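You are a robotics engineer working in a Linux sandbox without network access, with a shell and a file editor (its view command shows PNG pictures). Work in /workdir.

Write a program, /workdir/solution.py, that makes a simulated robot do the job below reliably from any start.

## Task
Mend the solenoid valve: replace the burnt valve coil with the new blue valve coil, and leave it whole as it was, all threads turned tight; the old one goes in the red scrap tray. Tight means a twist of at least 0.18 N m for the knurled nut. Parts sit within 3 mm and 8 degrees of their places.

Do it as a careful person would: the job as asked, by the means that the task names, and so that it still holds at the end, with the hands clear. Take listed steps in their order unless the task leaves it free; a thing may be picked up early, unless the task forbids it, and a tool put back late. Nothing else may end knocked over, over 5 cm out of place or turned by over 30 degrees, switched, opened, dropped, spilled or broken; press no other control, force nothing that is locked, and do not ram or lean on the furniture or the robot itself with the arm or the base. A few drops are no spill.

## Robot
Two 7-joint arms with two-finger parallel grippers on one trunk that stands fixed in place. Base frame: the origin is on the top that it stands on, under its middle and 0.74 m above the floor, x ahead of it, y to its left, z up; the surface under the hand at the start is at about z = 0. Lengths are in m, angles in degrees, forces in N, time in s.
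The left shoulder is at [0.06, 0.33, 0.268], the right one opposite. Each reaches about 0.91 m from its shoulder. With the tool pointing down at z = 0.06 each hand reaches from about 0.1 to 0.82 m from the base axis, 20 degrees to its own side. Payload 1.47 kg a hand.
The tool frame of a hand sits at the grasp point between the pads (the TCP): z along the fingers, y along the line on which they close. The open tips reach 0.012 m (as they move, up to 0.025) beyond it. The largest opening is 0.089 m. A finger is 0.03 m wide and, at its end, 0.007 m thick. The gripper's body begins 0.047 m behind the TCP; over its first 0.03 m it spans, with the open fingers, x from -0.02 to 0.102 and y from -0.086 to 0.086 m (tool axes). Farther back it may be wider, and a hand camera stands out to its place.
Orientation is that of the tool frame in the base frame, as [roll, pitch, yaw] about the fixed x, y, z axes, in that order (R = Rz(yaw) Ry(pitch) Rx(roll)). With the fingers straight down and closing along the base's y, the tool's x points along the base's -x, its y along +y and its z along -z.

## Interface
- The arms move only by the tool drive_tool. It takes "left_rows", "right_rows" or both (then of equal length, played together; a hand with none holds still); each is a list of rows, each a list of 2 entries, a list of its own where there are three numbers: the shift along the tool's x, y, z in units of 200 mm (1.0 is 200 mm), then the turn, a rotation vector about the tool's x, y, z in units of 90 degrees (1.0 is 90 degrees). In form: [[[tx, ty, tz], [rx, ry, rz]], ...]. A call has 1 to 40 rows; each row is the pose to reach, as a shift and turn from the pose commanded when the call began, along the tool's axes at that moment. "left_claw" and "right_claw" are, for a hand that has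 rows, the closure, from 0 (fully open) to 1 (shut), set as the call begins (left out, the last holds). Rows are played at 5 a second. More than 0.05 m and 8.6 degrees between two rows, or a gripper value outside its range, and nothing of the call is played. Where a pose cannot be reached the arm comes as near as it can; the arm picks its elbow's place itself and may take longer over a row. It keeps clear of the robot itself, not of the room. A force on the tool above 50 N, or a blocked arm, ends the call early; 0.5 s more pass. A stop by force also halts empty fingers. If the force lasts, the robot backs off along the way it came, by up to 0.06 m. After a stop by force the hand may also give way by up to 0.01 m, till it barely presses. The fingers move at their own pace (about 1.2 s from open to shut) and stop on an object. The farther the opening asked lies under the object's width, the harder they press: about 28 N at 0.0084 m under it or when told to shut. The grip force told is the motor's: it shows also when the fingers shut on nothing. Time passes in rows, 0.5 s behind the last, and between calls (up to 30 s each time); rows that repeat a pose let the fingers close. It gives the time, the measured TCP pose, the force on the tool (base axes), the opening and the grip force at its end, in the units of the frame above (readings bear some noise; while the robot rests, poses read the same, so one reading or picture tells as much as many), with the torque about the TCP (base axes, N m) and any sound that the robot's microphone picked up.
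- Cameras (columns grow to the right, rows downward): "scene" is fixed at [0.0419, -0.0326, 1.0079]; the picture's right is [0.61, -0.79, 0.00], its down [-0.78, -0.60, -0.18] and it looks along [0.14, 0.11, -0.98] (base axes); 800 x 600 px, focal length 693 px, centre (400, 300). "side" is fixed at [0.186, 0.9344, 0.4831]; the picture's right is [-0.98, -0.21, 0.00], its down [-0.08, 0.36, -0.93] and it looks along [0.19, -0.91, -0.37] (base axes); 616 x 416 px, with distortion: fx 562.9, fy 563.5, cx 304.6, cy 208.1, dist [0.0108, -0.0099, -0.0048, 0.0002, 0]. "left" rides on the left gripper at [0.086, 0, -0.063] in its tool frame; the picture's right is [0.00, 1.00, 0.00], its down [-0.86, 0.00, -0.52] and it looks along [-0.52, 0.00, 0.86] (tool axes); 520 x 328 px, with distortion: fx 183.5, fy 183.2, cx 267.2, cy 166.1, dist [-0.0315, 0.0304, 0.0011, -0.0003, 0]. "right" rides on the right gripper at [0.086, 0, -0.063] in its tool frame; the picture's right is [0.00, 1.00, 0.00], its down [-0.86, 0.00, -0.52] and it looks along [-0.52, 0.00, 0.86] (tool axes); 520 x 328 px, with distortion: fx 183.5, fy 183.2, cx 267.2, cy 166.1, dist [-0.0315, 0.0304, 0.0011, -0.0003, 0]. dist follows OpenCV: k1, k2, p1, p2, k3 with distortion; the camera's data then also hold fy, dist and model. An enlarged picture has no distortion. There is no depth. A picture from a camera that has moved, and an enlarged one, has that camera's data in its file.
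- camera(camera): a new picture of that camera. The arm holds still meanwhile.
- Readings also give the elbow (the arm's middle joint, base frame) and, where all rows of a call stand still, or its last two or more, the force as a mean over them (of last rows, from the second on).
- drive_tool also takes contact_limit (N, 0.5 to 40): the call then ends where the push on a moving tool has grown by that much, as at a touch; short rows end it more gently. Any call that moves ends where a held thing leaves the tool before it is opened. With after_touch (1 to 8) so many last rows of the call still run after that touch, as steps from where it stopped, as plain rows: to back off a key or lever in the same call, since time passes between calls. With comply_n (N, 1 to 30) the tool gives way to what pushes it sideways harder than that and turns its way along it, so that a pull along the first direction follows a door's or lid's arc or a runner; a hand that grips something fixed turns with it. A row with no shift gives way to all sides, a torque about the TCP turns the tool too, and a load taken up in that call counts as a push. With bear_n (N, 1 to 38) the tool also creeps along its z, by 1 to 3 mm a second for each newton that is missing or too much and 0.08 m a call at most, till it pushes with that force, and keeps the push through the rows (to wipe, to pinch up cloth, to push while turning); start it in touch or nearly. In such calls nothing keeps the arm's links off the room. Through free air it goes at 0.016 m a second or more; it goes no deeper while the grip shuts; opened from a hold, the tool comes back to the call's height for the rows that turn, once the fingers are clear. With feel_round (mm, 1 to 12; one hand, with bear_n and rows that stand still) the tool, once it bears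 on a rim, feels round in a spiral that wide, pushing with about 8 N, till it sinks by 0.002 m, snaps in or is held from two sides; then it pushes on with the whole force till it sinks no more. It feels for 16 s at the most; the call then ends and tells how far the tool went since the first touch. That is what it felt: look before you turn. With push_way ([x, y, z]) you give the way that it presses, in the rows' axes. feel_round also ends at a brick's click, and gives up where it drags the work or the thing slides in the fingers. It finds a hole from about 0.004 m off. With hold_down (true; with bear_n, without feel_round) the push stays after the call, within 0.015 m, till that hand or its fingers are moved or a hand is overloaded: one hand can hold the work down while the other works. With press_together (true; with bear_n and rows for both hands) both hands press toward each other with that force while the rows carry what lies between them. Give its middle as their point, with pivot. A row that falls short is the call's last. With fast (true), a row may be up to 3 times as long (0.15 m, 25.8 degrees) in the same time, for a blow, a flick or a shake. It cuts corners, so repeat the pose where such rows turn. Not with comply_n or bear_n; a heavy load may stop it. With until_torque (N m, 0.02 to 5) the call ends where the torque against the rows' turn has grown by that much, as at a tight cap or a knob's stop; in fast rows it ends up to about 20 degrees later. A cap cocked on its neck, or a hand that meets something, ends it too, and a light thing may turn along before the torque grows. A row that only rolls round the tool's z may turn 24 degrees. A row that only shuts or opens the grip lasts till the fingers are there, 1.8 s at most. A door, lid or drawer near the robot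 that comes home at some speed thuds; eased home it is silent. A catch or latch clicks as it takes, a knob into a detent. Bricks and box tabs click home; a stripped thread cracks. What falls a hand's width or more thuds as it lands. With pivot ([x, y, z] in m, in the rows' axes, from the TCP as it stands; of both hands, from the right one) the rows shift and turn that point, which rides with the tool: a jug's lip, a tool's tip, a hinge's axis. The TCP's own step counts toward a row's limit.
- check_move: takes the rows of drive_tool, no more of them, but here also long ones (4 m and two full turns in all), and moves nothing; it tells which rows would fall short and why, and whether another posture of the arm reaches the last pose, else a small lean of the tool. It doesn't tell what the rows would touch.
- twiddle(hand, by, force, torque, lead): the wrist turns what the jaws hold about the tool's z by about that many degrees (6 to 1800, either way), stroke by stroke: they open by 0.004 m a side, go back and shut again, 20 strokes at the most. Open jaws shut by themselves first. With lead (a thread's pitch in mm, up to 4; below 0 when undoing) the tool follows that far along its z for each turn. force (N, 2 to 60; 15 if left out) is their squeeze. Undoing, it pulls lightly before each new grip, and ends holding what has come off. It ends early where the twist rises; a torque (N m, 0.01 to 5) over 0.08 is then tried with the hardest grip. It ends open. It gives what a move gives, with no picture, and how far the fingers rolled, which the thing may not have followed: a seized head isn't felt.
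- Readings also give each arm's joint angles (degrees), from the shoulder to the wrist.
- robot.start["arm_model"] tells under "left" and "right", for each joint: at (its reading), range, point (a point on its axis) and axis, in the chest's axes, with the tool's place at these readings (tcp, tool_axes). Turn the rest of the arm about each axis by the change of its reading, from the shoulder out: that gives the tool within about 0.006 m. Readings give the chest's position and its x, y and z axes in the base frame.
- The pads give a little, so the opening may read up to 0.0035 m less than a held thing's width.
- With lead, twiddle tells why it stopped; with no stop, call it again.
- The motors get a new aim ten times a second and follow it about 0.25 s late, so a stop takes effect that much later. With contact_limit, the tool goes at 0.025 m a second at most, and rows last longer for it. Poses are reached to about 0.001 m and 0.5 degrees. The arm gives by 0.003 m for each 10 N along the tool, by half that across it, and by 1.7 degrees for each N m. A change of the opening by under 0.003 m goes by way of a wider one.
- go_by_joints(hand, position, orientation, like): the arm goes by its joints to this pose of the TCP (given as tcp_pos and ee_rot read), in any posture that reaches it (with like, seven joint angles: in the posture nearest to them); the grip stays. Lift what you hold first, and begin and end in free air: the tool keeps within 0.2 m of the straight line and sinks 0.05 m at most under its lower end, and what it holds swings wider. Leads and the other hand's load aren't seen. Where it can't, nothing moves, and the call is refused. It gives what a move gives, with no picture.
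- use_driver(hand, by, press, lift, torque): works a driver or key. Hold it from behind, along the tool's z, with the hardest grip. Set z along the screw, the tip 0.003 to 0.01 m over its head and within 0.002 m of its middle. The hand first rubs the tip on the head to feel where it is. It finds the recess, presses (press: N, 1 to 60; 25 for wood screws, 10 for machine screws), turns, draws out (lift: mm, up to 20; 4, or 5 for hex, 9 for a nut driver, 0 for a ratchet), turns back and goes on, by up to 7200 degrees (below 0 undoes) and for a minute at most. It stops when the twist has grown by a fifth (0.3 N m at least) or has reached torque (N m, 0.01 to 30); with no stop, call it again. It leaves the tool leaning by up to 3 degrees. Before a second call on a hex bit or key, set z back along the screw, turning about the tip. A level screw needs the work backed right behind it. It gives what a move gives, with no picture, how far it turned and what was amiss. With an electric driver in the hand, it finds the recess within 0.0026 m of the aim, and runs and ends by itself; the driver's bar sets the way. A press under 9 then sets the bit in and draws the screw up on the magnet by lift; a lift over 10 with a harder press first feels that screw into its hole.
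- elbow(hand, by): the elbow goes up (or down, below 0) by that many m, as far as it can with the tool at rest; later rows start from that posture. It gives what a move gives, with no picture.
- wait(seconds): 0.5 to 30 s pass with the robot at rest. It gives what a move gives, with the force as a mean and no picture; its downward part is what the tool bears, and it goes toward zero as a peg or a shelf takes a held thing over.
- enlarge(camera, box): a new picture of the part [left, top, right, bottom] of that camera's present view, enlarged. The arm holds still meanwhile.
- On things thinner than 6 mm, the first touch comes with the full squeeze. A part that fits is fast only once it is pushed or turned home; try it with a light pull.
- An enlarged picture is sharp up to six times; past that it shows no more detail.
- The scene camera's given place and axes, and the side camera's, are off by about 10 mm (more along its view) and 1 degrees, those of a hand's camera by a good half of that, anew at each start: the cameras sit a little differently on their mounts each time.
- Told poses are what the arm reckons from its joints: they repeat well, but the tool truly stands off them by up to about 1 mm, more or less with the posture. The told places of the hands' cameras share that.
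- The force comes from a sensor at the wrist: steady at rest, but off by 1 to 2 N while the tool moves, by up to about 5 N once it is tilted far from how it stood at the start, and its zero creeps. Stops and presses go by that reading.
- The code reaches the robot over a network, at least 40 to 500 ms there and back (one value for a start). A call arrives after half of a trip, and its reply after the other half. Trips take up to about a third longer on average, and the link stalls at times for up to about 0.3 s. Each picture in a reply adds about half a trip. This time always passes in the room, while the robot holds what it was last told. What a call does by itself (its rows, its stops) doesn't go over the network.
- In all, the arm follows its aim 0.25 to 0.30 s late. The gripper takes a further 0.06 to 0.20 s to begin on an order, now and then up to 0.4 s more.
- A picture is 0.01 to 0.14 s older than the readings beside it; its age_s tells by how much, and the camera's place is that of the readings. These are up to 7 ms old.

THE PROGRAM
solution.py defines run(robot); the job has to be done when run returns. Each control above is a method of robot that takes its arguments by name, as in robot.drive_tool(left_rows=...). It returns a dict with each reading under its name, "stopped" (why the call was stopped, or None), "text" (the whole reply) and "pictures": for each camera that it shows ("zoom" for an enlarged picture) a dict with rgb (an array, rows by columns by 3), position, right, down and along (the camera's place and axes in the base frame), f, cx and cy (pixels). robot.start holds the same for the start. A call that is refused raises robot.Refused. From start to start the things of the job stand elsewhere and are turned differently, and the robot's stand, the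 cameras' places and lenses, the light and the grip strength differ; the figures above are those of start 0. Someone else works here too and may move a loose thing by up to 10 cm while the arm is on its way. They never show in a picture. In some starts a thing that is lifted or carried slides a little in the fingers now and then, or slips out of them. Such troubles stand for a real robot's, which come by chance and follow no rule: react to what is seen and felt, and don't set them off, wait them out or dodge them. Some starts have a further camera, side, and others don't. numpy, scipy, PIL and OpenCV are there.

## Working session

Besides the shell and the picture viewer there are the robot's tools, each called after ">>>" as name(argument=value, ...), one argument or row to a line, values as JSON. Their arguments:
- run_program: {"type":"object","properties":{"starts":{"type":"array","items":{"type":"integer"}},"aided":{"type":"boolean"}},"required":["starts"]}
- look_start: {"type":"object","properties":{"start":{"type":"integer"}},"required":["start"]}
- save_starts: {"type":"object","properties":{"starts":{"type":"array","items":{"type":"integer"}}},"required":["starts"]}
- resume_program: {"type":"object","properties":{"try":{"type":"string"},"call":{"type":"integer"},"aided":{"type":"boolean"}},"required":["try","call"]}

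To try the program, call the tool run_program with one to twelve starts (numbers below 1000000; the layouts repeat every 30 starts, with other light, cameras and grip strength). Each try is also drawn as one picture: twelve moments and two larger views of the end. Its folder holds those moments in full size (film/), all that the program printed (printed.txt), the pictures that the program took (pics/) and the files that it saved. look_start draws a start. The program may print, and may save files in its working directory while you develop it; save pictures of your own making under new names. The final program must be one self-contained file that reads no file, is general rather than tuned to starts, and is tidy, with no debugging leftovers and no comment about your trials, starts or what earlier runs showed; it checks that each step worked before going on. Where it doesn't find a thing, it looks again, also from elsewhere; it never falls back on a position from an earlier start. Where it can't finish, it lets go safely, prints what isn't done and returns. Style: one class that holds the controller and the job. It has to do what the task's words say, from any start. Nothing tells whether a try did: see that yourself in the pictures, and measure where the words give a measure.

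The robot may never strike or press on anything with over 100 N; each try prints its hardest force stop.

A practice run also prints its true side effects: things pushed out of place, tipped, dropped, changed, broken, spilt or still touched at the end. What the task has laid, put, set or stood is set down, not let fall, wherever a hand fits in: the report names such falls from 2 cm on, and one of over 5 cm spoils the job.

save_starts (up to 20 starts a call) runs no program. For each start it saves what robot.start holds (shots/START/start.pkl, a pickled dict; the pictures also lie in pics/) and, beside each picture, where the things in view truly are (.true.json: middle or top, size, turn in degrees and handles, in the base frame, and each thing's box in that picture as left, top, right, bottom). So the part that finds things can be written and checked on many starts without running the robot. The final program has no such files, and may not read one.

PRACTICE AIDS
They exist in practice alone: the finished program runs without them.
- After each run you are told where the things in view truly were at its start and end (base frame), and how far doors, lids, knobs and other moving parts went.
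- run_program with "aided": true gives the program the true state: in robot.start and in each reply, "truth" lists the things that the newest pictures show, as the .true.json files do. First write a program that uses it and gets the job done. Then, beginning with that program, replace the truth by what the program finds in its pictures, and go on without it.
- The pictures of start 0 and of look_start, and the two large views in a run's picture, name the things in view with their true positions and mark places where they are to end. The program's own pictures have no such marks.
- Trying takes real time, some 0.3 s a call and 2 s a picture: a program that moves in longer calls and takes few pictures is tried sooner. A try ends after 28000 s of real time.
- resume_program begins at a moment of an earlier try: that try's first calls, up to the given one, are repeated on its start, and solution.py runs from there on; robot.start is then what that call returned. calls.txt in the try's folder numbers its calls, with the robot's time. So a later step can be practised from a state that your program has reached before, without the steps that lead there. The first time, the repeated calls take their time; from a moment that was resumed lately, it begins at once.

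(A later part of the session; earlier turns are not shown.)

View /workdir/pics/m.png

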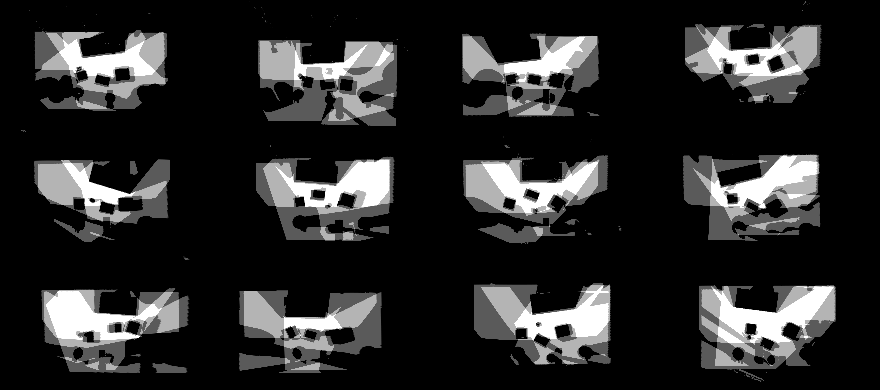

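```bash
cd /workdir && ls && ls runs src && cat src/a_shapes.py
```

```text
base.py
col.py
dims.py
dv.py
e1.py
e2.py
e3.py
e4.py
e5.py
kin.py
mos.py
pics
runs
shots
solution.py
src
start0
t1.py
t2.py
tab.py
vl.py
runs:
003_start0
004_start4
005_start4
006_start4
007_start4
008_start0
008_start1
008_start18
008_start2
008_start21
008_start26
008_start28
008_start29
009_start27

src:
a_shapes.py
b_vision.py
c_search.py
"""Mend the solenoid valve: change its burnt coil for the blue one and tighten the nut.

Things are found by fitting small solid models to the pictures. The same models keep the
arms clear of them. Poses are 4 x 4 matrices in the base frame, lengths are in metres and
angles in degrees, unless a name or docstring says otherwise.
"""
import itertools
from types import SimpleNamespace

import cv2
import numpy as np
from scipy import ndimage
from scipy.spatial.transform import Rotation

MM = 0.001
UP = np.array([0.0, 0.0, 1.0])


# ---------------------------------------------------------------- geometry

def shift(x=0.0, y=0.0, z=0.0):
    pose = np.eye(4)
    pose[:3, 3] = x, y, z
    return pose


def turn(x=0.0, y=0.0, z=0.0):
    """The pose of a rotation vector."""
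    pose = np.eye(4)
    pose[:3, :3] = cv2.Rodrigues(np.radians([x, y, z]))[0]
    return pose


def inverse(pose):
    return np.linalg.inv(pose)


def apply(pose, points):
    return points @ pose[:3, :3].T + pose[:3, 3]


def unit(vectors):
    return vectors / (np.linalg.norm(vectors, axis=-1, keepdims=True) + 1e-12)


def wrap(angle):
    return (angle + 180.0) % 360.0 - 180.0


def heading(vector):
    return np.degrees(np.arctan2(vector[1], vector[0]))


def lean(pose):
    """The angle between a pose's z axis and the vertical."""
    return np.degrees(np.arccos(np.clip(pose[2, 2], -1.0, 1.0)))


def rotation_vector(pose):
    return Rotation.from_matrix(pose[:3, :3]).as_rotvec(degrees=True)


def apart(a, b):
    return np.linalg.norm(a[:3, 3] - b[:3, 3])


def about(pose, rotation):
    """The pose turned about its own origin by a rotation given in base axes."""
    turned = rotation @ pose
    turned[:3, 3] = pose[:3, 3]
    return turned


def upright(pose):
    """The pose turned by the least angle that brings its z axis up."""
    return about(pose, turn(*unit(np.cross(pose[:3, 2], UP + [1e-6, 0, 0])) * lean(pose)))


# ---------------------------------------------------------------- models of the things

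def prism(outline, low, high, side, ends=None, at=None, solid=True):
    """A convex prism, in mm, with the colours of its side and of its two ends."""
    at = np.eye(4) if at is None else at
    count = len(outline)
    foot, top = (apply(at, np.c_[outline, np.full(count, z)]) * MM for z in (low, high))
    way = np.roll(foot, -1, axis=0) - foot
    normals = np.vstack([unit(np.cross(way, at[:3, 2])), at[:3, 2], -at[:3, 2]])
    offsets = (normals * np.vstack([foot, top[0], foot[0]])).sum(axis=1)
    return SimpleNamespace(foot=foot, top=top, normals=normals, offsets=offsets, solid=solid,
                           colours=[side] * count + [side if ends is None else ends] * 2)


def block(x0, x1, y0, y1, *rest, **options):
    return prism([(x0, y0), (x1, y0), (x1, y1), (x0, y1)], *rest, **options)


def rod(radius, *rest, sides=48, **options):
    angles = np.arange(sides) * 2 * np.pi / sides
    return prism(radius * np.c_[np.cos(angles), np.sin(angles)], *rest, **options)


def mark(x, y, z, radius, flip=0):
    """A round mark on a face, such as a screw's head or the mouth of a bore."""
    return rod(radius, -0.01, 0, "", "steel", sides=16, at=shift(x, y, z) @ turn(x=flip), solid=False)


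def faces(part):
    """Each face of a prism: its number, its corners counter-clockwise and its neighbours."""
    count = len(part.foot)
    for i in range(count):
        j = (i + 1) % count
        corners = [part.foot[i], part.foot[j], part.top[j], part.top[i]]
        yield i, np.array(corners), [count + 1, j, count, (i - 1) % count]
    yield count, part.top, range(count)
    yield count + 1, part.foot[::-1], [(count - 2 - i) % count for i in range(count)]


def model(parts, spacing):
    """Prisms with sample points, about so many mm apart, along their edges and on their faces."""
    edges, patches = [], []
    for part in parts:
        size = np.ptp(np.vstack([part.foot, part.top]), axis=0).max()
        for number, corners, neighbours in faces(part):
            colour, normal = part.colours[number], part.normals[number]
            if not colour:
                continue
            sides = np.roll(corners, -1, axis=0) - corners
            counts = np.ceil(np.linalg.norm(sides, axis=1) / (spacing * MM)).astype(int)
            steps = [(np.arange(n) + 0.5) / n for n in counts]
            for corner, side, along, other in zip(corners, sides, steps, neighbours):
                crease = colour == "steel" and part.normals[other] @ normal < 0.1
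                border = part.colours[other] != colour or crease
                edges += [(corner + s * side, unit(side), normal, part.normals[other], border, size, colour)
                          for s in along]
            if len(corners) == 4:
                area = np.linalg.norm(np.cross(sides[0], sides[1])) / counts[0] / counts[1]
                patches += [(corners[0] + s * sides[0] + t * sides[1], area * normal, colour)
                            for s in steps[0] for t in steps[1]]
    return SimpleNamespace(solids=[part for part in parts if part.solid],
                           edges=columns(edges, "point tangent normal beyond border size colour"),
                           patches=columns(patches, "point area colour"))


def columns(rows, names):
    return SimpleNamespace(**{name: np.array(column) for name, column in zip(names.split(), zip(*rows))})


def barrel(colour):
    return [rod(20, -18, 18, colour, ""), rod(19.6, -19, 19, "", sides=16)]


def connector(colour):
    """A coil's connector: toward -y from the coil's middle, with the pins in its lower half."""
    pins = [block(x - 0.4, x + 0.4, -27, -22.8, -7.5, -1.2, "steel") for x in (-6.5, 0, 6.5)]
    return [block(-10.5, 10.5, -22.8, -17, -11.5, 11.5, colour), *pins]


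def valve():
    corners = list(itertools.product((-1, 1), repeat=2))
    return model([block(-70, 70, -50, 50, 8, 11.6, "slate"),
                  block(-69, 69, -49, 49, 0, 8, ""),
                  block(-23.5, 23.5, -19, 19, 13, 43, "brass"),
                  block(-22, 22, -22, 22, 42, 47, ""),
                  rod(14.9, -40.5, 40.5, "brass", sides=6, at=shift(z=26.8) @ turn(y=90)),
                  rod(7, 46, 97, "", sides=12),
                  *(mark(59 * x, 39 * y, 13.2, 2.7) for x, y in corners),
                  *(mark(17.4 * x, 17.4 * y, 48, 2.3) for x, y in corners)], 6)


def tray():
    walls = [block(-65, 65, 61, 65, 0, 30, "red", at=turn(z=90 * k)) for k in range(4)]
    return model([block(-61, 61, -61, 61, 0, 4, "", "red"), *walls], 16)


def leaflet():
    across = turn(z=90) @ turn(x=90)
    sheet = prism([(-96, 0), (-94, 0), (43, 264), (41, 265)], -210, 210, "paper", "", at=across)
    return model([sheet, prism([(-90, 0), (97, 0), (43, 260)], -210, 210, "", at=across)], 20)


MODELS = {
    "valve": valve(),
    "tray": tray(),
    "leaflet": leaflet(),
    "board": model([block(-50, 50, -50, 50, 0, 10, "wood")], 12),
    "new coil": model(barrel("blue") + connector("blue"), 3),
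    "old coil": model(barrel("brown") + connector("brown"), 3),
    "nut": model([rod(13.75, -3.5, 7.5, "steel", sides=32), rod(9, -7.5, -3.5, "", "steel", sides=24),
                  mark(0, 0, 7.55, 5.25), mark(0, 0, -7.55, 5.25, flip=180)], 4),
}
BARRELS = {"new coil": model(barrel("blue"), 3), "old coil": model(barrel("brown"), 3), "nut": MODELS["nut"]}
CONNECTORS = {"new coil": model(connector("blue"), 2), "old coil": model(connector("brown"), 2)}


def fingers(gap):
    """The two fingers as solids in the tool frame."""
    half, tip = gap / 2 / MM, finger_reach(gap) / MM
    return [part for at in (np.eye(4), turn(z=180))
            for part in (block(-15, 15, half, half + 7, tip - 45, tip, "", at=at),
                         block(-10, 10, half + 3, half + 15, tip - 80, tip - 7, "", at=at))]


def finger_reach(gap):
    """How far the finger tips stand beyond the TCP at an opening."""
    return np.interp(gap, [0.0, 0.028, 0.05, 0.07, 0.089], [0.022, 0.025, 0.0245, 0.02, 0.012])


def clearance(solids, pose, points):
    """How far, at the least, each point is from solids at a pose; below 0 inside them."""
    local = apply(inverse(pose), points)
    return np.min([(local @ s.normals.T - s.offsets).max(axis=-1) for s in solids], axis=0)


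def crosses(solids, pose, starts, ends):
    """Which of the straight stretches pass through solids at a pose."""
    starts, ends = apply(inverse(pose), starts), apply(inverse(pose), ends)
    hit = np.zeros(len(starts), bool)
    for s in solids:
        rate = (ends - starts) @ s.normals.T + 1e-12
        when = (s.offsets - 0.2 * MM - starts @ s.normals.T) / rate
        enters = np.where(rate < 0, when, 0.0).max(axis=1)
        hit |= np.maximum(enters, 0.0) < np.minimum(np.where(rate > 0, when, 1.0).min(axis=1), 1.0)
    return hit
```

```bash
cd /workdir && cat src/b_vision.py && cat src/c_search.py
```

```text
# ---------------------------------------------------------------- pictures

MAT = np.array([0.72, 1.0, 0.82], np.float32)

# Hue, saturation and brightness ranges, in pictures balanced so that the green mat has the colour MAT.
COLOURS = {
    "green": ((120, 165), (0.16, 0.6), (0.2, 9)),
    "red": ((-15, 12), (0.45, 1), (0.2, 9)),
    "wood": ((30, 62), (0.2, 0.46), (0.55, 9)),
    "brass": ((36, 64), (0.44, 1), (0.2, 9)),
    "brown": ((10, 36), (0.35, 1), (0.1, 0.9)),
    "blue": ((205, 245), (0.4, 1), (0.12, 9)),
    "slate": ((180, 270), (0.04, 0.3), (0.3, 1.3)),
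    "paper": ((-20, 340), (0, 0.15), (0.6, 9)),
    "steel": ((-20, 340), (0, 0.15), (0.5, 9)),
}

# The mix of red, green and blue that falls where one leaves a face of that colour.
CONTRAST = {
    "red": (0.7, -0.7, 0), "wood": (1, -0.5, -0.5), "brass": (0.7, 0, -0.7), "brown": (1, -1, 0),
    "blue": (0, -0.7, 0.7), "slate": (0.5, -1.2, 0.7), "paper": (1, -1, 0), "steel": (0, 0, 0),
}


def mat_gain(rgb):
    """The factors for red, green and blue that bring the mat in a picture to its standard colour."""
    image = cv2.blur(rgb.astype(np.float32), (5, 5))
    hue, saturation, _ = cv2.split(cv2.cvtColor(image, cv2.COLOR_RGB2HSV))
    mat = (hue > 90) & (hue < 180) & (saturation > 0.18)
    return MAT / np.median(image[mat], axis=0) if mat.mean() > 0.01 else np.full(3, 1 / 128, np.float32)


def make_view(picture, gain, mount=None, screens=()):
    """A balanced picture with its camera.

    mount corrects the camera's told pose; screens are (solids, pose) pairs that may hide things.
    """
    told = shift(*picture["position"])
    told[:3, :3] = Rotation.from_matrix(np.c_[picture["right"], picture["down"], picture["along"]]).as_matrix()
    image = cv2.GaussianBlur(picture["rgb"].astype(np.float32) * gain, (0, 0), 0.8)
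    return SimpleNamespace(image=image, told=told, mount=np.eye(4) if mount is None else mount,
                           focus=np.array([picture["f"], picture.get("fy", picture["f"])]),
                           centre=np.array([picture["cx"], picture["cy"]]) - 0.5,
                           distortion=picture.get("dist"), screens=list(screens), masks={})


def eye(view):
    return view.told @ view.mount


def project(view, points):
    """Pixels of points; those behind or far beside the camera fall outside the picture."""
    local = apply(inverse(eye(view)), points)
    plane = np.clip(local[..., :2] / np.maximum(local[..., 2:], 1e-4), -9, 9)
    if view.distortion is not None:
        k1, k2, p1, p2, k3 = view.distortion
        square = (plane ** 2).sum(axis=-1, keepdims=True)
        radial = 1 + np.minimum(square, 3) * (k1 + np.minimum(square, 3) * (k2 + square * k3))
        plane = plane * (radial + 2 * plane @ np.array([[p2], [p1]])) + square * [p2, p1]
    return plane * view.focus + view.centre


def on_level(view, pixels, height):
    """Where the rays through pixels meet a level plane."""
    plane = (np.asarray(pixels, float) - view.centre) / view.focus
    if view.distortion is not None:
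        plane = cv2.undistortPoints(plane[:, None], np.eye(3), np.array(view.distortion, float))[:, 0]
    camera = eye(view)
    rays = np.c_[plane, np.ones(len(plane))] @ camera[:3, :3].T
    return camera[:3, 3] + rays * (height - camera[2, 3]) / np.minimum(rays[:, 2:], -1e-3)


def read(image, pixels, outside=0.0):
    """The picture's values at pixels, interpolated."""
    flat = pixels.reshape(-1, 2).astype(np.float32)
    grid = np.pad(flat, ((0, 1024 - len(flat) % 1024), (0, 0))).reshape(-1, 1024, 2)
    values = cv2.remap(image, grid, None, cv2.INTER_LINEAR, borderValue=(outside,) * 4)
    return values.reshape((-1,) + image.shape[2:])[:len(flat)].reshape(pixels.shape[:-1] + image.shape[2:])


def mask(view, colour):
    """1 where the picture has a colour, else 0."""
    if colour not in view.masks:
        hsv = cv2.cvtColor(view.image, cv2.COLOR_RGB2HSV)
        hsv[..., 0] = (hsv[..., 0] + 20) % 360 - 20
        low, high = np.transpose(COLOURS[colour])
        view.masks[colour] = ((hsv >= low) & (hsv <= high)).all(axis=2).astype(np.float32)
    return view.masks[colour]


# ---------------------------------------------------------------- fitting models to pictures

def visible_edges(shape, pose, view, screens):
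    """The numbers of the edge samples that a camera sees, their points, tangents and outward ways."""
    edges, camera = shape.edges, eye(view)[:3, 3]
    toward = unit(apply(inverse(pose), camera) - edges.point)
    outline = (edges.beyond * toward).sum(axis=1) <= 0
    index = np.flatnonzero(((edges.normal * toward).sum(axis=1) > 0) & (edges.border | outline))
    points = apply(pose, edges.point[index])
    free = np.ones(len(index), bool)
    for solids, at in [(shape.solids, pose), *screens, *view.screens]:
        free &= ~crosses(solids, at, points, camera)
    for solid in shape.solids:
        if solid.colours[0] not in ("", "steel"):
            backed = crosses([solid], pose, points, 2 * points - camera) & outline[index]
            free &= ~(backed & (edges.colour[index] == solid.colours[0]))
    index, points = index[free], points[free]
    tangents = edges.tangent[index] @ pose[:3, :3].T
    return index, points, tangents, unit(np.cross(tangents, camera - points))


def measure_edges(shape, pose, view, reach, screens=()):
    """For each visible edge sample, how far outward the picture shows its edge, and how clearly."""
    index, points, tangents, outward = visible_edges(shape, pose, view, screens)
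    pixel = apart(pose, eye(view)) / view.focus[0]
    step = max(reach / 12, pixel / 2)
    across = np.arange(-14, 15)[:, None, None] * step * outward[:, None, None]
    along = np.arange(-2, 3)[:, None] * max(pixel, 0.3 * MM) * tangents[:, None, None]
    profile = read(view.image, project(view, points[:, None, None] + across + along), np.nan).mean(axis=2)
    inside = np.isfinite(profile[:, 10:19]).all(axis=(1, 2))
    fall = np.nan_to_num(profile[:, :-2] - profile[:, 2:]) * max(1.0, 2 * pixel / step)
    contrast = np.array([CONTRAST[colour] for colour in shape.edges.colour[index]]).reshape(-1, 1, 3)
    strength = np.where(contrast.any(axis=2), (fall * contrast).sum(axis=2), 0.3 * np.linalg.norm(fall, axis=2))
    left, middle, right = strength[:, :-2], strength[:, 1:-1], strength[:, 2:]
    peaks = np.where((middle >= left) & (middle >= right), middle, 0)
    best = (np.arange(len(index)), (peaks * np.exp(-(np.arange(-12, 13) / 10) ** 2)).argmax(axis=1))
    between = 0.5 * (right - left)[best] / np.maximum((2 * middle - left - right)[best], 1e-6)
    weight = np.clip((peaks[best] - 0.025) / 0.05, 0, 1) * (shape.edges.size[index] > 2 * reach)
    offset = (best[1] - 12 + np.clip(between, -0.5, 0.5)) * step
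    return SimpleNamespace(index=index[inside], point=points[inside], outward=outward[inside],
                           offset=offset[inside], weight=weight[inside], pixel=pixel)


FLAT = (1, 1, 0, 0, 0, 1)
FREE = (1, 1, 1, 1, 1, 1)


def fit_edges(group, pose, views, freedom, reaches, screens=(), mount=None):
    """Move a rigid group of (model, place) pairs till its edges lie on those of the pictures.

    freedom tells which shifts and turns are free; reaches are the search widths in mm, round by
    round. A mount that the views share is fitted too, in place. Gives the pose and the share of
    the edges that were met.
    """
    for reach in reaches:
        rows, offsets, weights, grains = [], [], [], []
        around = [*screens, *((shape.solids, pose @ place) for shape, place in group)]
        for view, (shape, place) in itertools.product(views, group):
            seen = measure_edges(shape, pose @ place, view, reach * MM, around)
            camera = eye(view)
            way = seen.outward @ camera[:3, :3]
            of_thing = np.c_[seen.outward, np.cross(seen.point - pose[:3, 3], seen.outward)] * freedom
            of_camera = -np.c_[way, np.cross(apply(inverse(camera), seen.point), way)] * (view.mount is mount)
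            rows.append(np.c_[of_thing, of_camera])
            offsets.append(seen.offset)
            weights.append(seen.weight)
            grains.append(np.full(len(seen.offset), 0.15 * MM + 0.5 * seen.pixel))
        rows, offsets, weights, grains = map(np.concatenate, (rows, offsets, weights, grains))
        damping = np.diag(np.repeat([0.01, 0.1, 0.005, 0.01], 3) ** -2.0)
        change = np.zeros(12)
        for share in (0.6, 0.3, 0.15, 0.1):
            scale = np.maximum(grains, share * reach * MM)
            trust = weights / scale ** 2 / (1 + ((offsets - rows @ change) / (2 * scale)) ** 2) ** 2
            change = np.linalg.solve((rows.T * trust) @ rows + damping, (rows.T * trust) @ offsets)
        pose = shift(*change[:3]) @ about(pose, turn(*np.degrees(change[3:6])))
        if mount is not None:
            mount[:] = mount @ shift(*change[6:9]) @ turn(*np.degrees(change[9:]))
    met = (weights > 0.1) & (np.abs(offsets - rows @ change) < 3 * grains)
    return pose, met.sum() / max(len(met), 20)


def colour_score(shape, poses, views):
    """For many poses: the model's area that has its colour in the pictures, less the area that hasn't."""
    patches = shape.patches
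    score = np.zeros(len(poses))
    for colour in set(patches.colour) - {"steel"}:
        index = np.flatnonzero(patches.colour == colour)
        stride = next(n for n in (1, 5, 7, 11) if len(index) < 160 * n)
        points = patches.point[index[::stride]] @ poses[:, :3, :3].transpose(0, 2, 1) + poses[:, None, :3, 3]
        areas = stride * patches.area[index[::stride]] @ poses[:, :3, :3].transpose(0, 2, 1)
        for view in views:
            facing = np.maximum((areas * unit(eye(view)[:3, 3] - points)).sum(axis=2), 0)
            score += (facing * (read(mask(view, colour), project(view, points), 0.3) - 0.3)).sum(axis=1)
    return score


def edge_score(shape, poses, views):
    """For many poses: how many of the model's edge samples lie on a contrast, less those that don't."""
    edges = shape.edges
    index = np.flatnonzero(edges.border)[::2]
    points, tangents, normals = (column[index] @ poses[:, :3, :3].transpose(0, 2, 1)
                                 for column in (edges.point, edges.tangent, edges.normal))
    points = points + poses[:, None, :3, 3]
    score = np.zeros(len(poses))
    for view in views:
        toward = eye(view)[:3, 3] - points
        pixel = np.median(np.linalg.norm(toward[:, 0], axis=1)) / view.focus[0]
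        image = cv2.GaussianBlur(view.image, (0, 0), 0.6 * MM / pixel)
        across = unit(np.cross(tangents, toward)) * max(MM, pixel)
        step = read(image, project(view, points + across), np.nan) - read(image, project(view, points - across), np.nan)
        tint = step - step.mean(axis=2, keepdims=True)
        strength = np.linalg.norm(step, axis=2) / 0.3 + np.linalg.norm(tint, axis=2) / 0.1
        score += np.nansum(((normals * toward).sum(axis=2) > 0) * (np.tanh(strength) - 0.5), axis=1)
    return score


def scatter(poses, spread, twist, freedom, rng):
    """Poses shaken at random by about a distance and an angle."""
    shake = rng.normal(size=(len(poses), 6)) * np.repeat([spread, twist], 3) * freedom
    shaken = poses.copy()
    shaken[:, :3, 3] += shake[:, :3]
    shaken[:, :3, :3] = Rotation.from_rotvec(shake[:, 3:], degrees=True).as_matrix() @ poses[:, :3, :3]
    return shaken


def climb(score, shape, guesses, views, freedom, spread, keep=16):
    """Improve the best of many guessed poses by ever smaller random steps; gives them best first."""
    rng = np.random.default_rng(0)
    values = np.concatenate([score(shape, some, views) for some in np.array_split(guesses, len(guesses) // 1000 + 1)])
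    poses = guesses[np.argsort(-values)[:keep]]
    for size in 0.8 ** np.arange(12):
        tries = scatter(np.repeat(poses, 16, axis=0), spread * size, 20 * size, freedom, rng)
        tries[::16] = poses
        values = score(shape, tries, views).reshape(-1, 16)
        poses = tries[16 * np.arange(len(poses)) + values.argmax(axis=1)]
    return poses[np.argsort(-values.max(axis=1))]


def blobs(view, image_mask, height, least, most):
    """The middles, on a level plane, of those patches of a mask whose area in m2 is within bounds."""
    _, _, stats, middles = cv2.connectedComponentsWithStats(image_mask.astype(np.uint8))
    if len(middles) < 2:
        return np.zeros((0, 3))
    points = on_level(view, middles[1:], height)
    depth = apply(inverse(eye(view)), points)[:, 2]
    areas = stats[1:, cv2.CC_STAT_AREA] * (depth / view.focus[0]) ** 2
    return points[(areas > least) & (areas < most)]


def colour_share(name, pose, view, colour):
    """The share of a thing's faces of one colour, turned to the camera, that show that colour."""
    patches = MODELS[name].patches
    toward = unit(apply(inverse(pose), eye(view)[:3, 3]) - patches.point)
    facing = np.maximum((patches.area * toward).sum(axis=1), 0) * (patches.colour == colour)
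    return facing @ read(mask(view, colour), project(view, apply(pose, patches.point))) / (facing.sum() + 1e-12)


# Each thing's telling colour, the height of that colour and of the thing's origin, and the least share
# of that colour that has to show in a clear picture.
LOOKS = {
    "leaflet": ("paper", 0.10, 0.0, 0.25),
    "tray": ("red", 0.015, 0.0, 0.6),
    "valve": ("brass", 0.035, 0.0, 0.2),
    "board": ("wood", 0.01, 0.0, 0.4),
    "new coil": ("blue", 0.02, 0.02, 0.35),
    "old coil": ("brown", 0.02, 0.02, 0.25),
}


def spot(name, views, allowed):
    """The rough pose of a thing among the places that are allowed, or None if it doesn't show."""
    colour, height, origin, least = LOOKS[name]
    places = np.vstack([blobs(view, mask(view, colour), height, 6e-5, 1.0) for view in views])
    places = places[allowed(places)]
    if not len(places):
        return None
    rng = np.random.default_rng(0)
    freedom = FREE if name in BARRELS else FLAT
    spread = 0.1 * np.ptp(MODELS[name].patches.point, axis=0).max()
    guesses = np.array([shift(x, y, origin) for x, y, _ in places])[rng.integers(len(places), size=3000)]
    guesses = scatter(guesses, 2 * spread, 180, freedom, rng)
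    for pose in climb(colour_score, BARRELS.get(name, MODELS[name]), guesses, views, freedom, spread):
        if allowed(pose[None, :3, 3])[0] and max(colour_share(name, pose, view, colour) for view in views) > least:
            return pose
    return None


def mat_bounds(views):
    """The farthest x, and the least and greatest y, up to which the mat is seen."""
    seen = []
    for view in views:
        labels, count = ndimage.label(ndimage.binary_opening(mask(view, "green"), iterations=2))
        large = np.bincount(labels.ravel())[labels] > labels.size / 100
        if count and (large & (labels > 0)).any():
            points = on_level(view, np.argwhere(large & (labels > 0))[::7, ::-1], 0.0)
            seen.append(points[unit(eye(view)[:3, 3] - points)[:, 2] > 0.45])
    seen = np.vstack(seen)
    return np.percentile(seen[:, 0], 99.9), *np.percentile(seen[:, 1], [0.1, 99.9])


def connector_support(name, pose, views, screens, reach):
    """How many of the connector's edge samples are met in the pictures, less a part of all that are in sight."""
    support = 0.0
    for view in views:
        seen = measure_edges(CONNECTORS[name], pose, view, reach, [(BARRELS[name].solids, pose), *screens])
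        support += (seen.weight * np.exp(-(2 * seen.offset / reach) ** 2) - 0.3).sum()
    return support


def find_connector(name, pose, views, screens, ends=(0, 180)):
    """A coil's pose turned about its axis, and over if need be, to where the connector shows; and the support."""
    if pose[2, 2] < 0:
        pose = pose @ turn(x=180)
    found = []
    for end in ends:
        turns = [pose @ turn(z=angle) @ turn(y=end) for angle in range(0, 360, 6)]
        best = max(turns, key=lambda guess: connector_support(name, guess, views, screens, 2.5 * MM))
        turns = [best @ turn(z=angle) for angle in np.arange(-5, 5.1, 1.0)]
        found += [(guess, connector_support(name, guess, views, screens, MM) - (end > 0) * 5) for guess in turns]
    return max(found, key=lambda item: item[1])
```

```bash
cd /workdir && cat kin.py base.py dv.py t1.py t2.py dims.py mos.py vl.py
```

```text
def fk(m,q):
    R=np.eye(3); t=np.zeros(3); P=[];A=[]
    for p,a,d in zip(np.array(m['point']),np.array(m['axis']),np.radians(np.array(q)-m['at'])):
        P.append(R@p+t); A.append(R@a)
        r=cv2.Rodrigues(a/np.linalg.norm(a)*d)[0]
        t=t+R@(p-r@p); R=R@r
    c=np.array([0,0,0.268])
    return R@m['tcp']+t+c,R@np.array(m['tool_axes']).T,np.array(P)+c,np.array(A)
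def ik(m,h,p,R,q3=0,seed=None):
    sg=1 if h=='right' else -1
    w=p-0.247*R[:,2]
    az=np.degrees(np.arctan2(w[1]+0.33*sg,w[0]-0.06)); yaw=np.degrees(np.arctan2(R[1,0],R[0,0]))
    q=np.array([sg*az-q3,-10,q3,135,0,55,sg*((az-yaw+180)%360-180)]) if seed is None else np.array(seed,float)
    for i in range(40):
        t,r,P,A=fk(m,q)
        e=np.r_[p-t,0.3*cv2.Rodrigues(R@r.T)[0].ravel()]
        if np.linalg.norm(e)<2e-4: return q
        J=np.c_[np.cross(A,t-P),0.3*A].T; J[:,2]=0
        d=J.T@np.linalg.solve(J@J.T+1e-4*np.eye(6),e)
        q=q+np.degrees(d*min(1,0.5/np.abs(d).max()))
import numpy as np, cv2, pickle, time
from scipy.spatial.transform import Rotation as Rot
np.set_printoptions(precision=4,suppress=True,linewidth=160)
_f=open('out.txt','w')
import builtins
def print(*a): builtins.print(*a,file=_f,flush=True)
def down(yaw):
    "tool pointing down, tool x (camera side) toward yaw (deg)"
    return Rot.from_euler('xyz',[180,0,yaw],degrees=True).as_matrix()
class B:
    def __init__(s,robot):
        s.robot=robot; s.r=dict(robot.start); s.log=[]
        s.T={t['name']:t for t in robot.start.get('truth',[]) if 'centre' in t}
    def take(s,r,tag=''):
        s.r.update(r)
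        for t in r.get('truth') or []:
            if 'centre' in t: s.T[t['name']]=t
        return r
    def pose(s,h):
        return np.array(s.r[h+'_tcp_pos']),Rot.from_euler('xyz',s.r[h+'_ee_rot'],degrees=True).as_matrix()
    def show(s,h,tag):
        r=s.r
        print(tag,r['time_s'],r[h+'_tcp_pos'],r[h+'_ee_rot'],'F',r[h+'_ft_force'],'T',r[h+'_torque'],'gap',r[h+'_finger_gap'],r[h+'_gripper_force'],'q',r[h+'_joint angles'],'stop',r['stopped'])
        ex=[l for l in r['text'].split('\n') if not l.startswith(('left','right','chest','time_s'))]
        if ex: print('    TEXT',ex)
    def move(s,h,p=None,R=None,step=0.04,claw=None,tag='move',**kw):
        p0,R0=s.pose(h)
        p=p0 if p is None else np.array(p,float); R=R0 if R is None else R
        d=R0.T@(p-p0); w=Rot.from_matrix(R0.T@R).as_rotvec(degrees=True)
        n=int(max(1,np.ceil(np.linalg.norm(d)/step),np.ceil(np.linalg.norm(w)/8)))
        n=min(n,40)
        rows=[[(d*k/n/0.2).tolist(),(w*k/n/90).tolist()] for k in range(1,n+1)]
        a={h+'_rows':rows}
        if claw is not None: a[h+'_claw']=claw
        r=s.take(s.robot.drive_tool(**a,**kw)); s.show(h,tag); return r
    def claw(s,h,c): return s.move(h,claw=c,tag='claw %.2f'%c)
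    def pic(s,cam,tag=''):
        r=s.take(s.robot.camera(camera=cam)); p=r['pictures'][cam]
        s.keep(p,cam,tag); return p
    def keep(s,p,cam,tag):
        s.log.append(dict(pic=p,cam=cam,tag=tag,r={k:v for k,v in s.r.items() if k.startswith(('left','right'))},T=dict(s.T)))
    def zoom(s,cam,P,size,tag=''):
        if cam in('left','right'):
            p,R=s.pose(cam); c=p+R@[0.086,0,-0.063]
            A=np.array([[0,1,0],[-0.857,0,-0.5155],[-0.5155,0,0.857]])@R.T
            q=s.robot.start['pictures'].get(cam,dict(f=183.5,cx=267,cy=166))
        else:
            q=s.robot.start['pictures'].get(cam) or s.robot.start['pictures'].setdefault(cam,s.robot.camera(camera=cam)['pictures'][cam]); c=q['position']; A=np.array([q['right'],q['down'],q['along']])
        v=A@(np.array(P)-c); u=q['cx']+q['f']*v[0]/v[2]; w=q['cy']+q['f']*v[1]/v[2]; hh=q['f']*size/v[2]/2
        try:
            r=s.take(s.robot.enlarge(camera=cam,box=[float(u-hh),float(w-hh),float(u+hh),float(w+hh)]))
        except s.robot.Refused as e:
            print('refused',e); return
        p=r['pictures']['zoom']; s.keep(p,cam,tag); return p
    def dump(s): pickle.dump(s.log,open('log.pkl','wb'))
    def rho(s,h):
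        p,R=s.pose(h); az=np.degrees(np.arctan2(p[1]-SH[h],p[0]-0.06)); yaw=np.degrees(np.arctan2(R[1,0],R[0,0]))
        q=s.r[h+'_joint angles'][6]*(1 if h=='left' else -1)
        return q+(yaw-az-q+180)%360-180,az
    def go(s,h,p,rho,check=True,tag='go'):
        p0,R0=s.pose(h); r0,az0=s.rho(h); p=np.array(p,float)
        if rho is None: rho=r0
        az=np.degrees(np.arctan2(p[1]-SH[h],p[0]-0.06)); y0=az0+r0; y1=az+rho
        n=int(max(1,np.ceil(np.linalg.norm(p-p0)/0.04),np.ceil(abs(y1-y0)/8))); n=min(n,40)
        rows=[]
        for k in range(1,n+1):
            rows.append([(R0.T@(p-p0)*k/n/0.2).tolist(),(Rot.from_matrix(R0.T@down(y0+(y1-y0)*k/n)).as_rotvec(degrees=True)/90).tolist()])
        if check:
            c=s.robot.check_move(**{h+'_rows':rows}); print('CHECK',{k:v for k,v in c.items() if k not in('truth','pictures')})
        try:
            s.take(s.robot.drive_tool(**{h+'_rows':rows}))
        except s.robot.Refused as e: print('REFUSED',e)
        s.show(h,tag+' %s %.0f'%(p,rho))
SH={'left':0.33,'right':-0.33}
import pickle,glob,time,mos
for f in sorted(glob.glob('src/[a-x]_*.py')): exec(compile(open(f).read(),f,'exec'))
np.set_printoptions(precision=2,suppress=True,linewidth=170)
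def tool_of(l,h):
    T=shift(*l['r'][h+'_tcp_pos']); T[:3,:3]=Rotation.from_euler('xyz',l['r'][h+'_ee_rot'],degrees=True).as_matrix(); return T
def load(run):
    L=pickle.load(open(f'runs/{run}/log.pkl','rb')); G={}; M={'left':np.eye(4),'right':np.eye(4)}
    for l in L:
        c=l['cam']; G.setdefault(c,mat_gain(l['pic']['rgb']))
        l['v']=make_view(l['pic'],G[c],M.get(c),[(fingers(l['r'][c+'_finger_gap']),tool_of(l,c))] if c in M else [])
    return L,M
def show(view,items,scale=1,reach=None):
    im=np.clip(view.image[:,:,::-1]*150,0,255).astype('u1'); im=cv2.resize(im,None,fx=scale,fy=scale,interpolation=cv2.INTER_CUBIC)
    for shape,pose in items:
        i,p,t,o=visible_edges(shape,pose,view,[(s.solids,q) for s,q in items])
        for u in (project(view,p)+0.5)*scale-0.5:
            if abs(u).max()<5000: cv2.circle(im,(int(u[0]*16),int(u[1]*16)),16,(255,0,255),-1,cv2.LINE_AA,4)
    return im
def pr(T): return f'{T[:3,3]*1000} yaw {heading(upright(T)[:3,0]):.1f} lean {lean(T):.1f}'
from dv import *
ims=[]
for s in (0,1,2,18,21,26,28,29):
    L,M=load(f'008_start{s}'); t=L[0]['T']['solenoid valve']; V0=shift(*t['centre'][:2])@turn(z=t['yaw'])
    G=[(MODELS['valve'],np.eye(4)),(MODELS['old coil'],shift(z=.069)),(MODELS['nut'],shift(z=.0955))]
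    for h in M:
        vs=[l['v'] for l in L if l['cam']==h and l['tag'] in('valve','top')]
        t0=time.time()
        V,q=fit_edges(G,V0,vs[::2],FLAT,[14,10,6,3],mount=M[h])
        V,q=fit_edges(G,V,vs,FLAT,[3,2,1.5,1,1],mount=M[h])
        print(s,h,pr(inverse(V0)@V),'q %.2f'%q,M[h][:3,3]*1000,rotation_vector(M[h]),'%.1fs'%(time.time()-t0))
        if s==0 and h=='right': ims+=[show(v,[(a,V@b) for a,b in G],2) for v in vs[2:]]
mos.mosaic(ims,'pics/m.png',2,900)
from dv import *
import json,sys
NM={'leaflet':'valve leaflet','tray':'red scrap tray','valve':'solenoid valve','board':'spares board','new coil':'blue valve coil'}
tops=[]
for s in range(30):
    d=pickle.load(open(f'shots/{s}/start.pkl','rb')); T={}
    for f in glob.glob(f'shots/{s}/pics/*.true.json'): T.update({t['name']:t for t in json.load(open(f))['things'] if 'centre' in t})
    vs=[make_view(p,mat_gain(p['rgb'])) for c,p in d['pictures'].items()]
    B=mat_bounds(vs); o=f'{s} {np.array(B)}'; t0=time.time()
    ok=lambda p:(p[:,0]>0.03)&(p[:,0]<B[0])&(p[:,1]>B[1])&(p[:,1]<B[2])
    for n in NM:
        P=spot(n,vs,ok)
        if n=='leaflet' and P is not None:
            ok=lambda p,ok=ok,P=P:ok(p)&(clearance(MODELS['leaflet'].solids,P,p)>0)
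        if P is None or NM[n] not in T: o+=f' {n} None'; continue
        t=T[NM[n]]; o+=f" {n[:4]} {np.linalg.norm(P[:2,3]-t['centre'][:2])*1000:.0f}"+('' if n=='new coil' else f"/{(heading(P[:3,0])-t['yaw']+45)%90-45 if n in('tray','board') else wrap(heading(P[:3,0])-t['yaw']):.0f}")
    print(o,'%.0fs'%(time.time()-t0))
    X,Y=np.meshgrid(np.arange(-.3,1,.01),np.arange(1.1,-1.1,-.01),indexing='ij'); g=np.dstack([X,Y,0*X])[::-1]
    if s<12: tops.append(np.dstack([np.clip(sum(read(mask(v,'green'),project(v,g)) for v in vs)*90,0,255).astype('u1')]*3))
mos.mosaic(tops,'pics/m.png',4,220)
from dv import *
def fitdims(build,P,sets,rounds=4,reach=1.2):
    # sets: list of [views, pose]; each gets a free 6-dof pose
    names=list(P)
    for it in range(rounds):
        G=build(**P); D=[]
        for n in names:
            G2=build(**{**P,n:P[n]+1e-4})
            D.append([(apply(b2,a2.edges.point)-apply(b,a.edges.point))/1e-4 if len(a2.edges.point)==len(a.edges.point) else None for (a,b),(a2,b2) in zip(G,G2)])
            if any(d is None for d in D[-1]):
                G2=build(**{**P,n:P[n]-1e-4}); D[-1]=[-(apply(b2,a2.edges.point)-apply(b,a.edges.point))/1e-4 for (a,b),(a2,b2) in zip(G,G2)]
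        H=np.eye(len(names))*4; g=np.zeros(len(names)); qs=[]
        for S in sets:
            S[1],q=fit_edges(G,S[1],S[0],FREE,[2,reach]); V=S[1]; qs.append(q); A=[];o=[];w=[]
            for v in S[0]:
                for k,(a,b) in enumerate(G):
                    m=measure_edges(a,V@b,v,(2 if it<2 else reach)*MM,[(x.solids,V@y) for x,y in G])
                    A.append(np.c_[m.outward,np.cross(m.point-V[:3,3],m.outward),np.array([((d[k][m.index]@V[:3,:3].T)*m.outward).sum(1) for d in D]).T])
                    sc=0.15*MM+0.5*m.pixel; o.append(m.offset); w.append(m.weight/sc**2/(1+(m.offset/2/sc)**2)**(1 if it<2 else 2))
            A,o,w=map(np.concatenate,(A,o,w)); h=(A.T*w)@A; b=(A.T*w)@o; K=h[6:,:6]@np.linalg.inv(h[:6,:6]+np.eye(6))
            H+=h[6:,6:]-K@h[:6,6:]; g+=b[6:]-K@b[:6]
        d=np.linalg.solve(H,g)
        for n,x in zip(names,d): P[n]+=x
        print('q %.3f'%np.mean(qs),{n:round(float(P[n]),2) for n in names})
    return P
if __name__=='__main__':
    def build(pl,pt,bx,by,b0,b1,hr,hl,hz,sx,sy,sz,sr,tx,ty,tz,tr,ch,nr,n0,nh,lw,ld,l0,l1):
        corners = list(itertools.product((-1, 1), repeat=2))
        v=model([block(-70, 70, -50, 50, pl, pt, "slate"),block(-bx,bx,-by,by,b0,b1, "brass"),rod(hr,-hl,hl, "brass", sides=6, at=shift(z=hz) @ turn(y=90)),
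                  *(mark(sx * x, sy * y, sz, sr) for x, y in corners),*(mark(tx * x, ty * y, tz, tr) for x, y in corners)], 6)
        c=model([rod(20, -ch, ch, 'brown', ""),rod(19.6, -19, 19, "", sides=16),block(-lw,lw, -ld, -16, l0,l1, 'brown')],3)
        n=model([rod(nr,n0, 7.5, "steel", sides=32),mark(0, 0, 7.55, nh)],4)
        return [(v,np.eye(4)),(c,shift(z=.069)),(n,shift(z=.0955))]
    P=dict(pl=3,pt=10,bx=23,by=20,b0=12,b1=46,hr=14,hl=41,hz=26,sx=60,sy=40,sz=10.5,sr=3.1,tx=17,ty=17,tz=48,tr=2.7,ch=17.6,nr=13.7,n0=-4.4,nh=5.1,lw=11,ld=22.5,l0=-11.5,l1=11.5)
    sets=[]
    for s in (0,1,2,18,21,26,28,29):
        L,M=load(f'008_start{s}'); t=L[0]['T']['solenoid valve']; V0=shift(*t['centre'][:2])@turn(z=t['yaw']); G=build(**P)
        for h in M:
            vs=[l['v'] for l in L if l['cam']==h and l['tag'] in('valve','top')]
            V,q=fit_edges(G,V0,vs[::2],FLAT,[14,10,6,3,2],mount=M[h])
            sets+=[[vs[i:i+2],V] for i in (0,2,4)]
    fitdims(build,P,sets,6)
import sys,cv2,numpy as np
def mosaic(files,out,cols=3,w=520,rot=()):
    ims=[]
    for i,f in enumerate(files):
        im=cv2.imread(f) if isinstance(f,str) else f
        if i in rot: im=im[::-1,::-1]
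        im=cv2.resize(im,(w,int(im.shape[0]*w/im.shape[1])),interpolation=cv2.INTER_AREA if im.shape[1]>w else cv2.INTER_CUBIC)
        ims.append(im)
    h=max(i.shape[0] for i in ims)
    rows=(len(ims)+cols-1)//cols
    M=np.zeros((rows*h,cols*w,3),np.uint8)
    for k,im in enumerate(ims):
        M[k//cols*h:k//cols*h+im.shape[0],k%cols*w:(k%cols+1)*w]=im
    cv2.imwrite(out,M)
if __name__=='__main__':
    mosaic(sys.argv[4:],sys.argv[1],int(sys.argv[2]),int(sys.argv[3]))
import sys,glob,pickle,cv2,mos,numpy as np
d=sys.argv[1] if sys.argv[1]!='-' else sorted(glob.glob('runs/*'))[-1]
L=pickle.load(open(d+'/log.pkl','rb'))
idx=eval(sys.argv[4]) if len(sys.argv)>4 else range(len(L))
ims=[]
for i in idx:
    im=L[i]['pic']['rgb'][:,:,::-1].copy(); cv2.putText(im,f"{i} {L[i]['tag']}",(3,20),0,0.7,(0,255,255),2); ims.append(im)
mos.mosaic(ims,'pics/m.png',int(sys.argv[2]),int(sys.argv[3]))
print(len(L))
```

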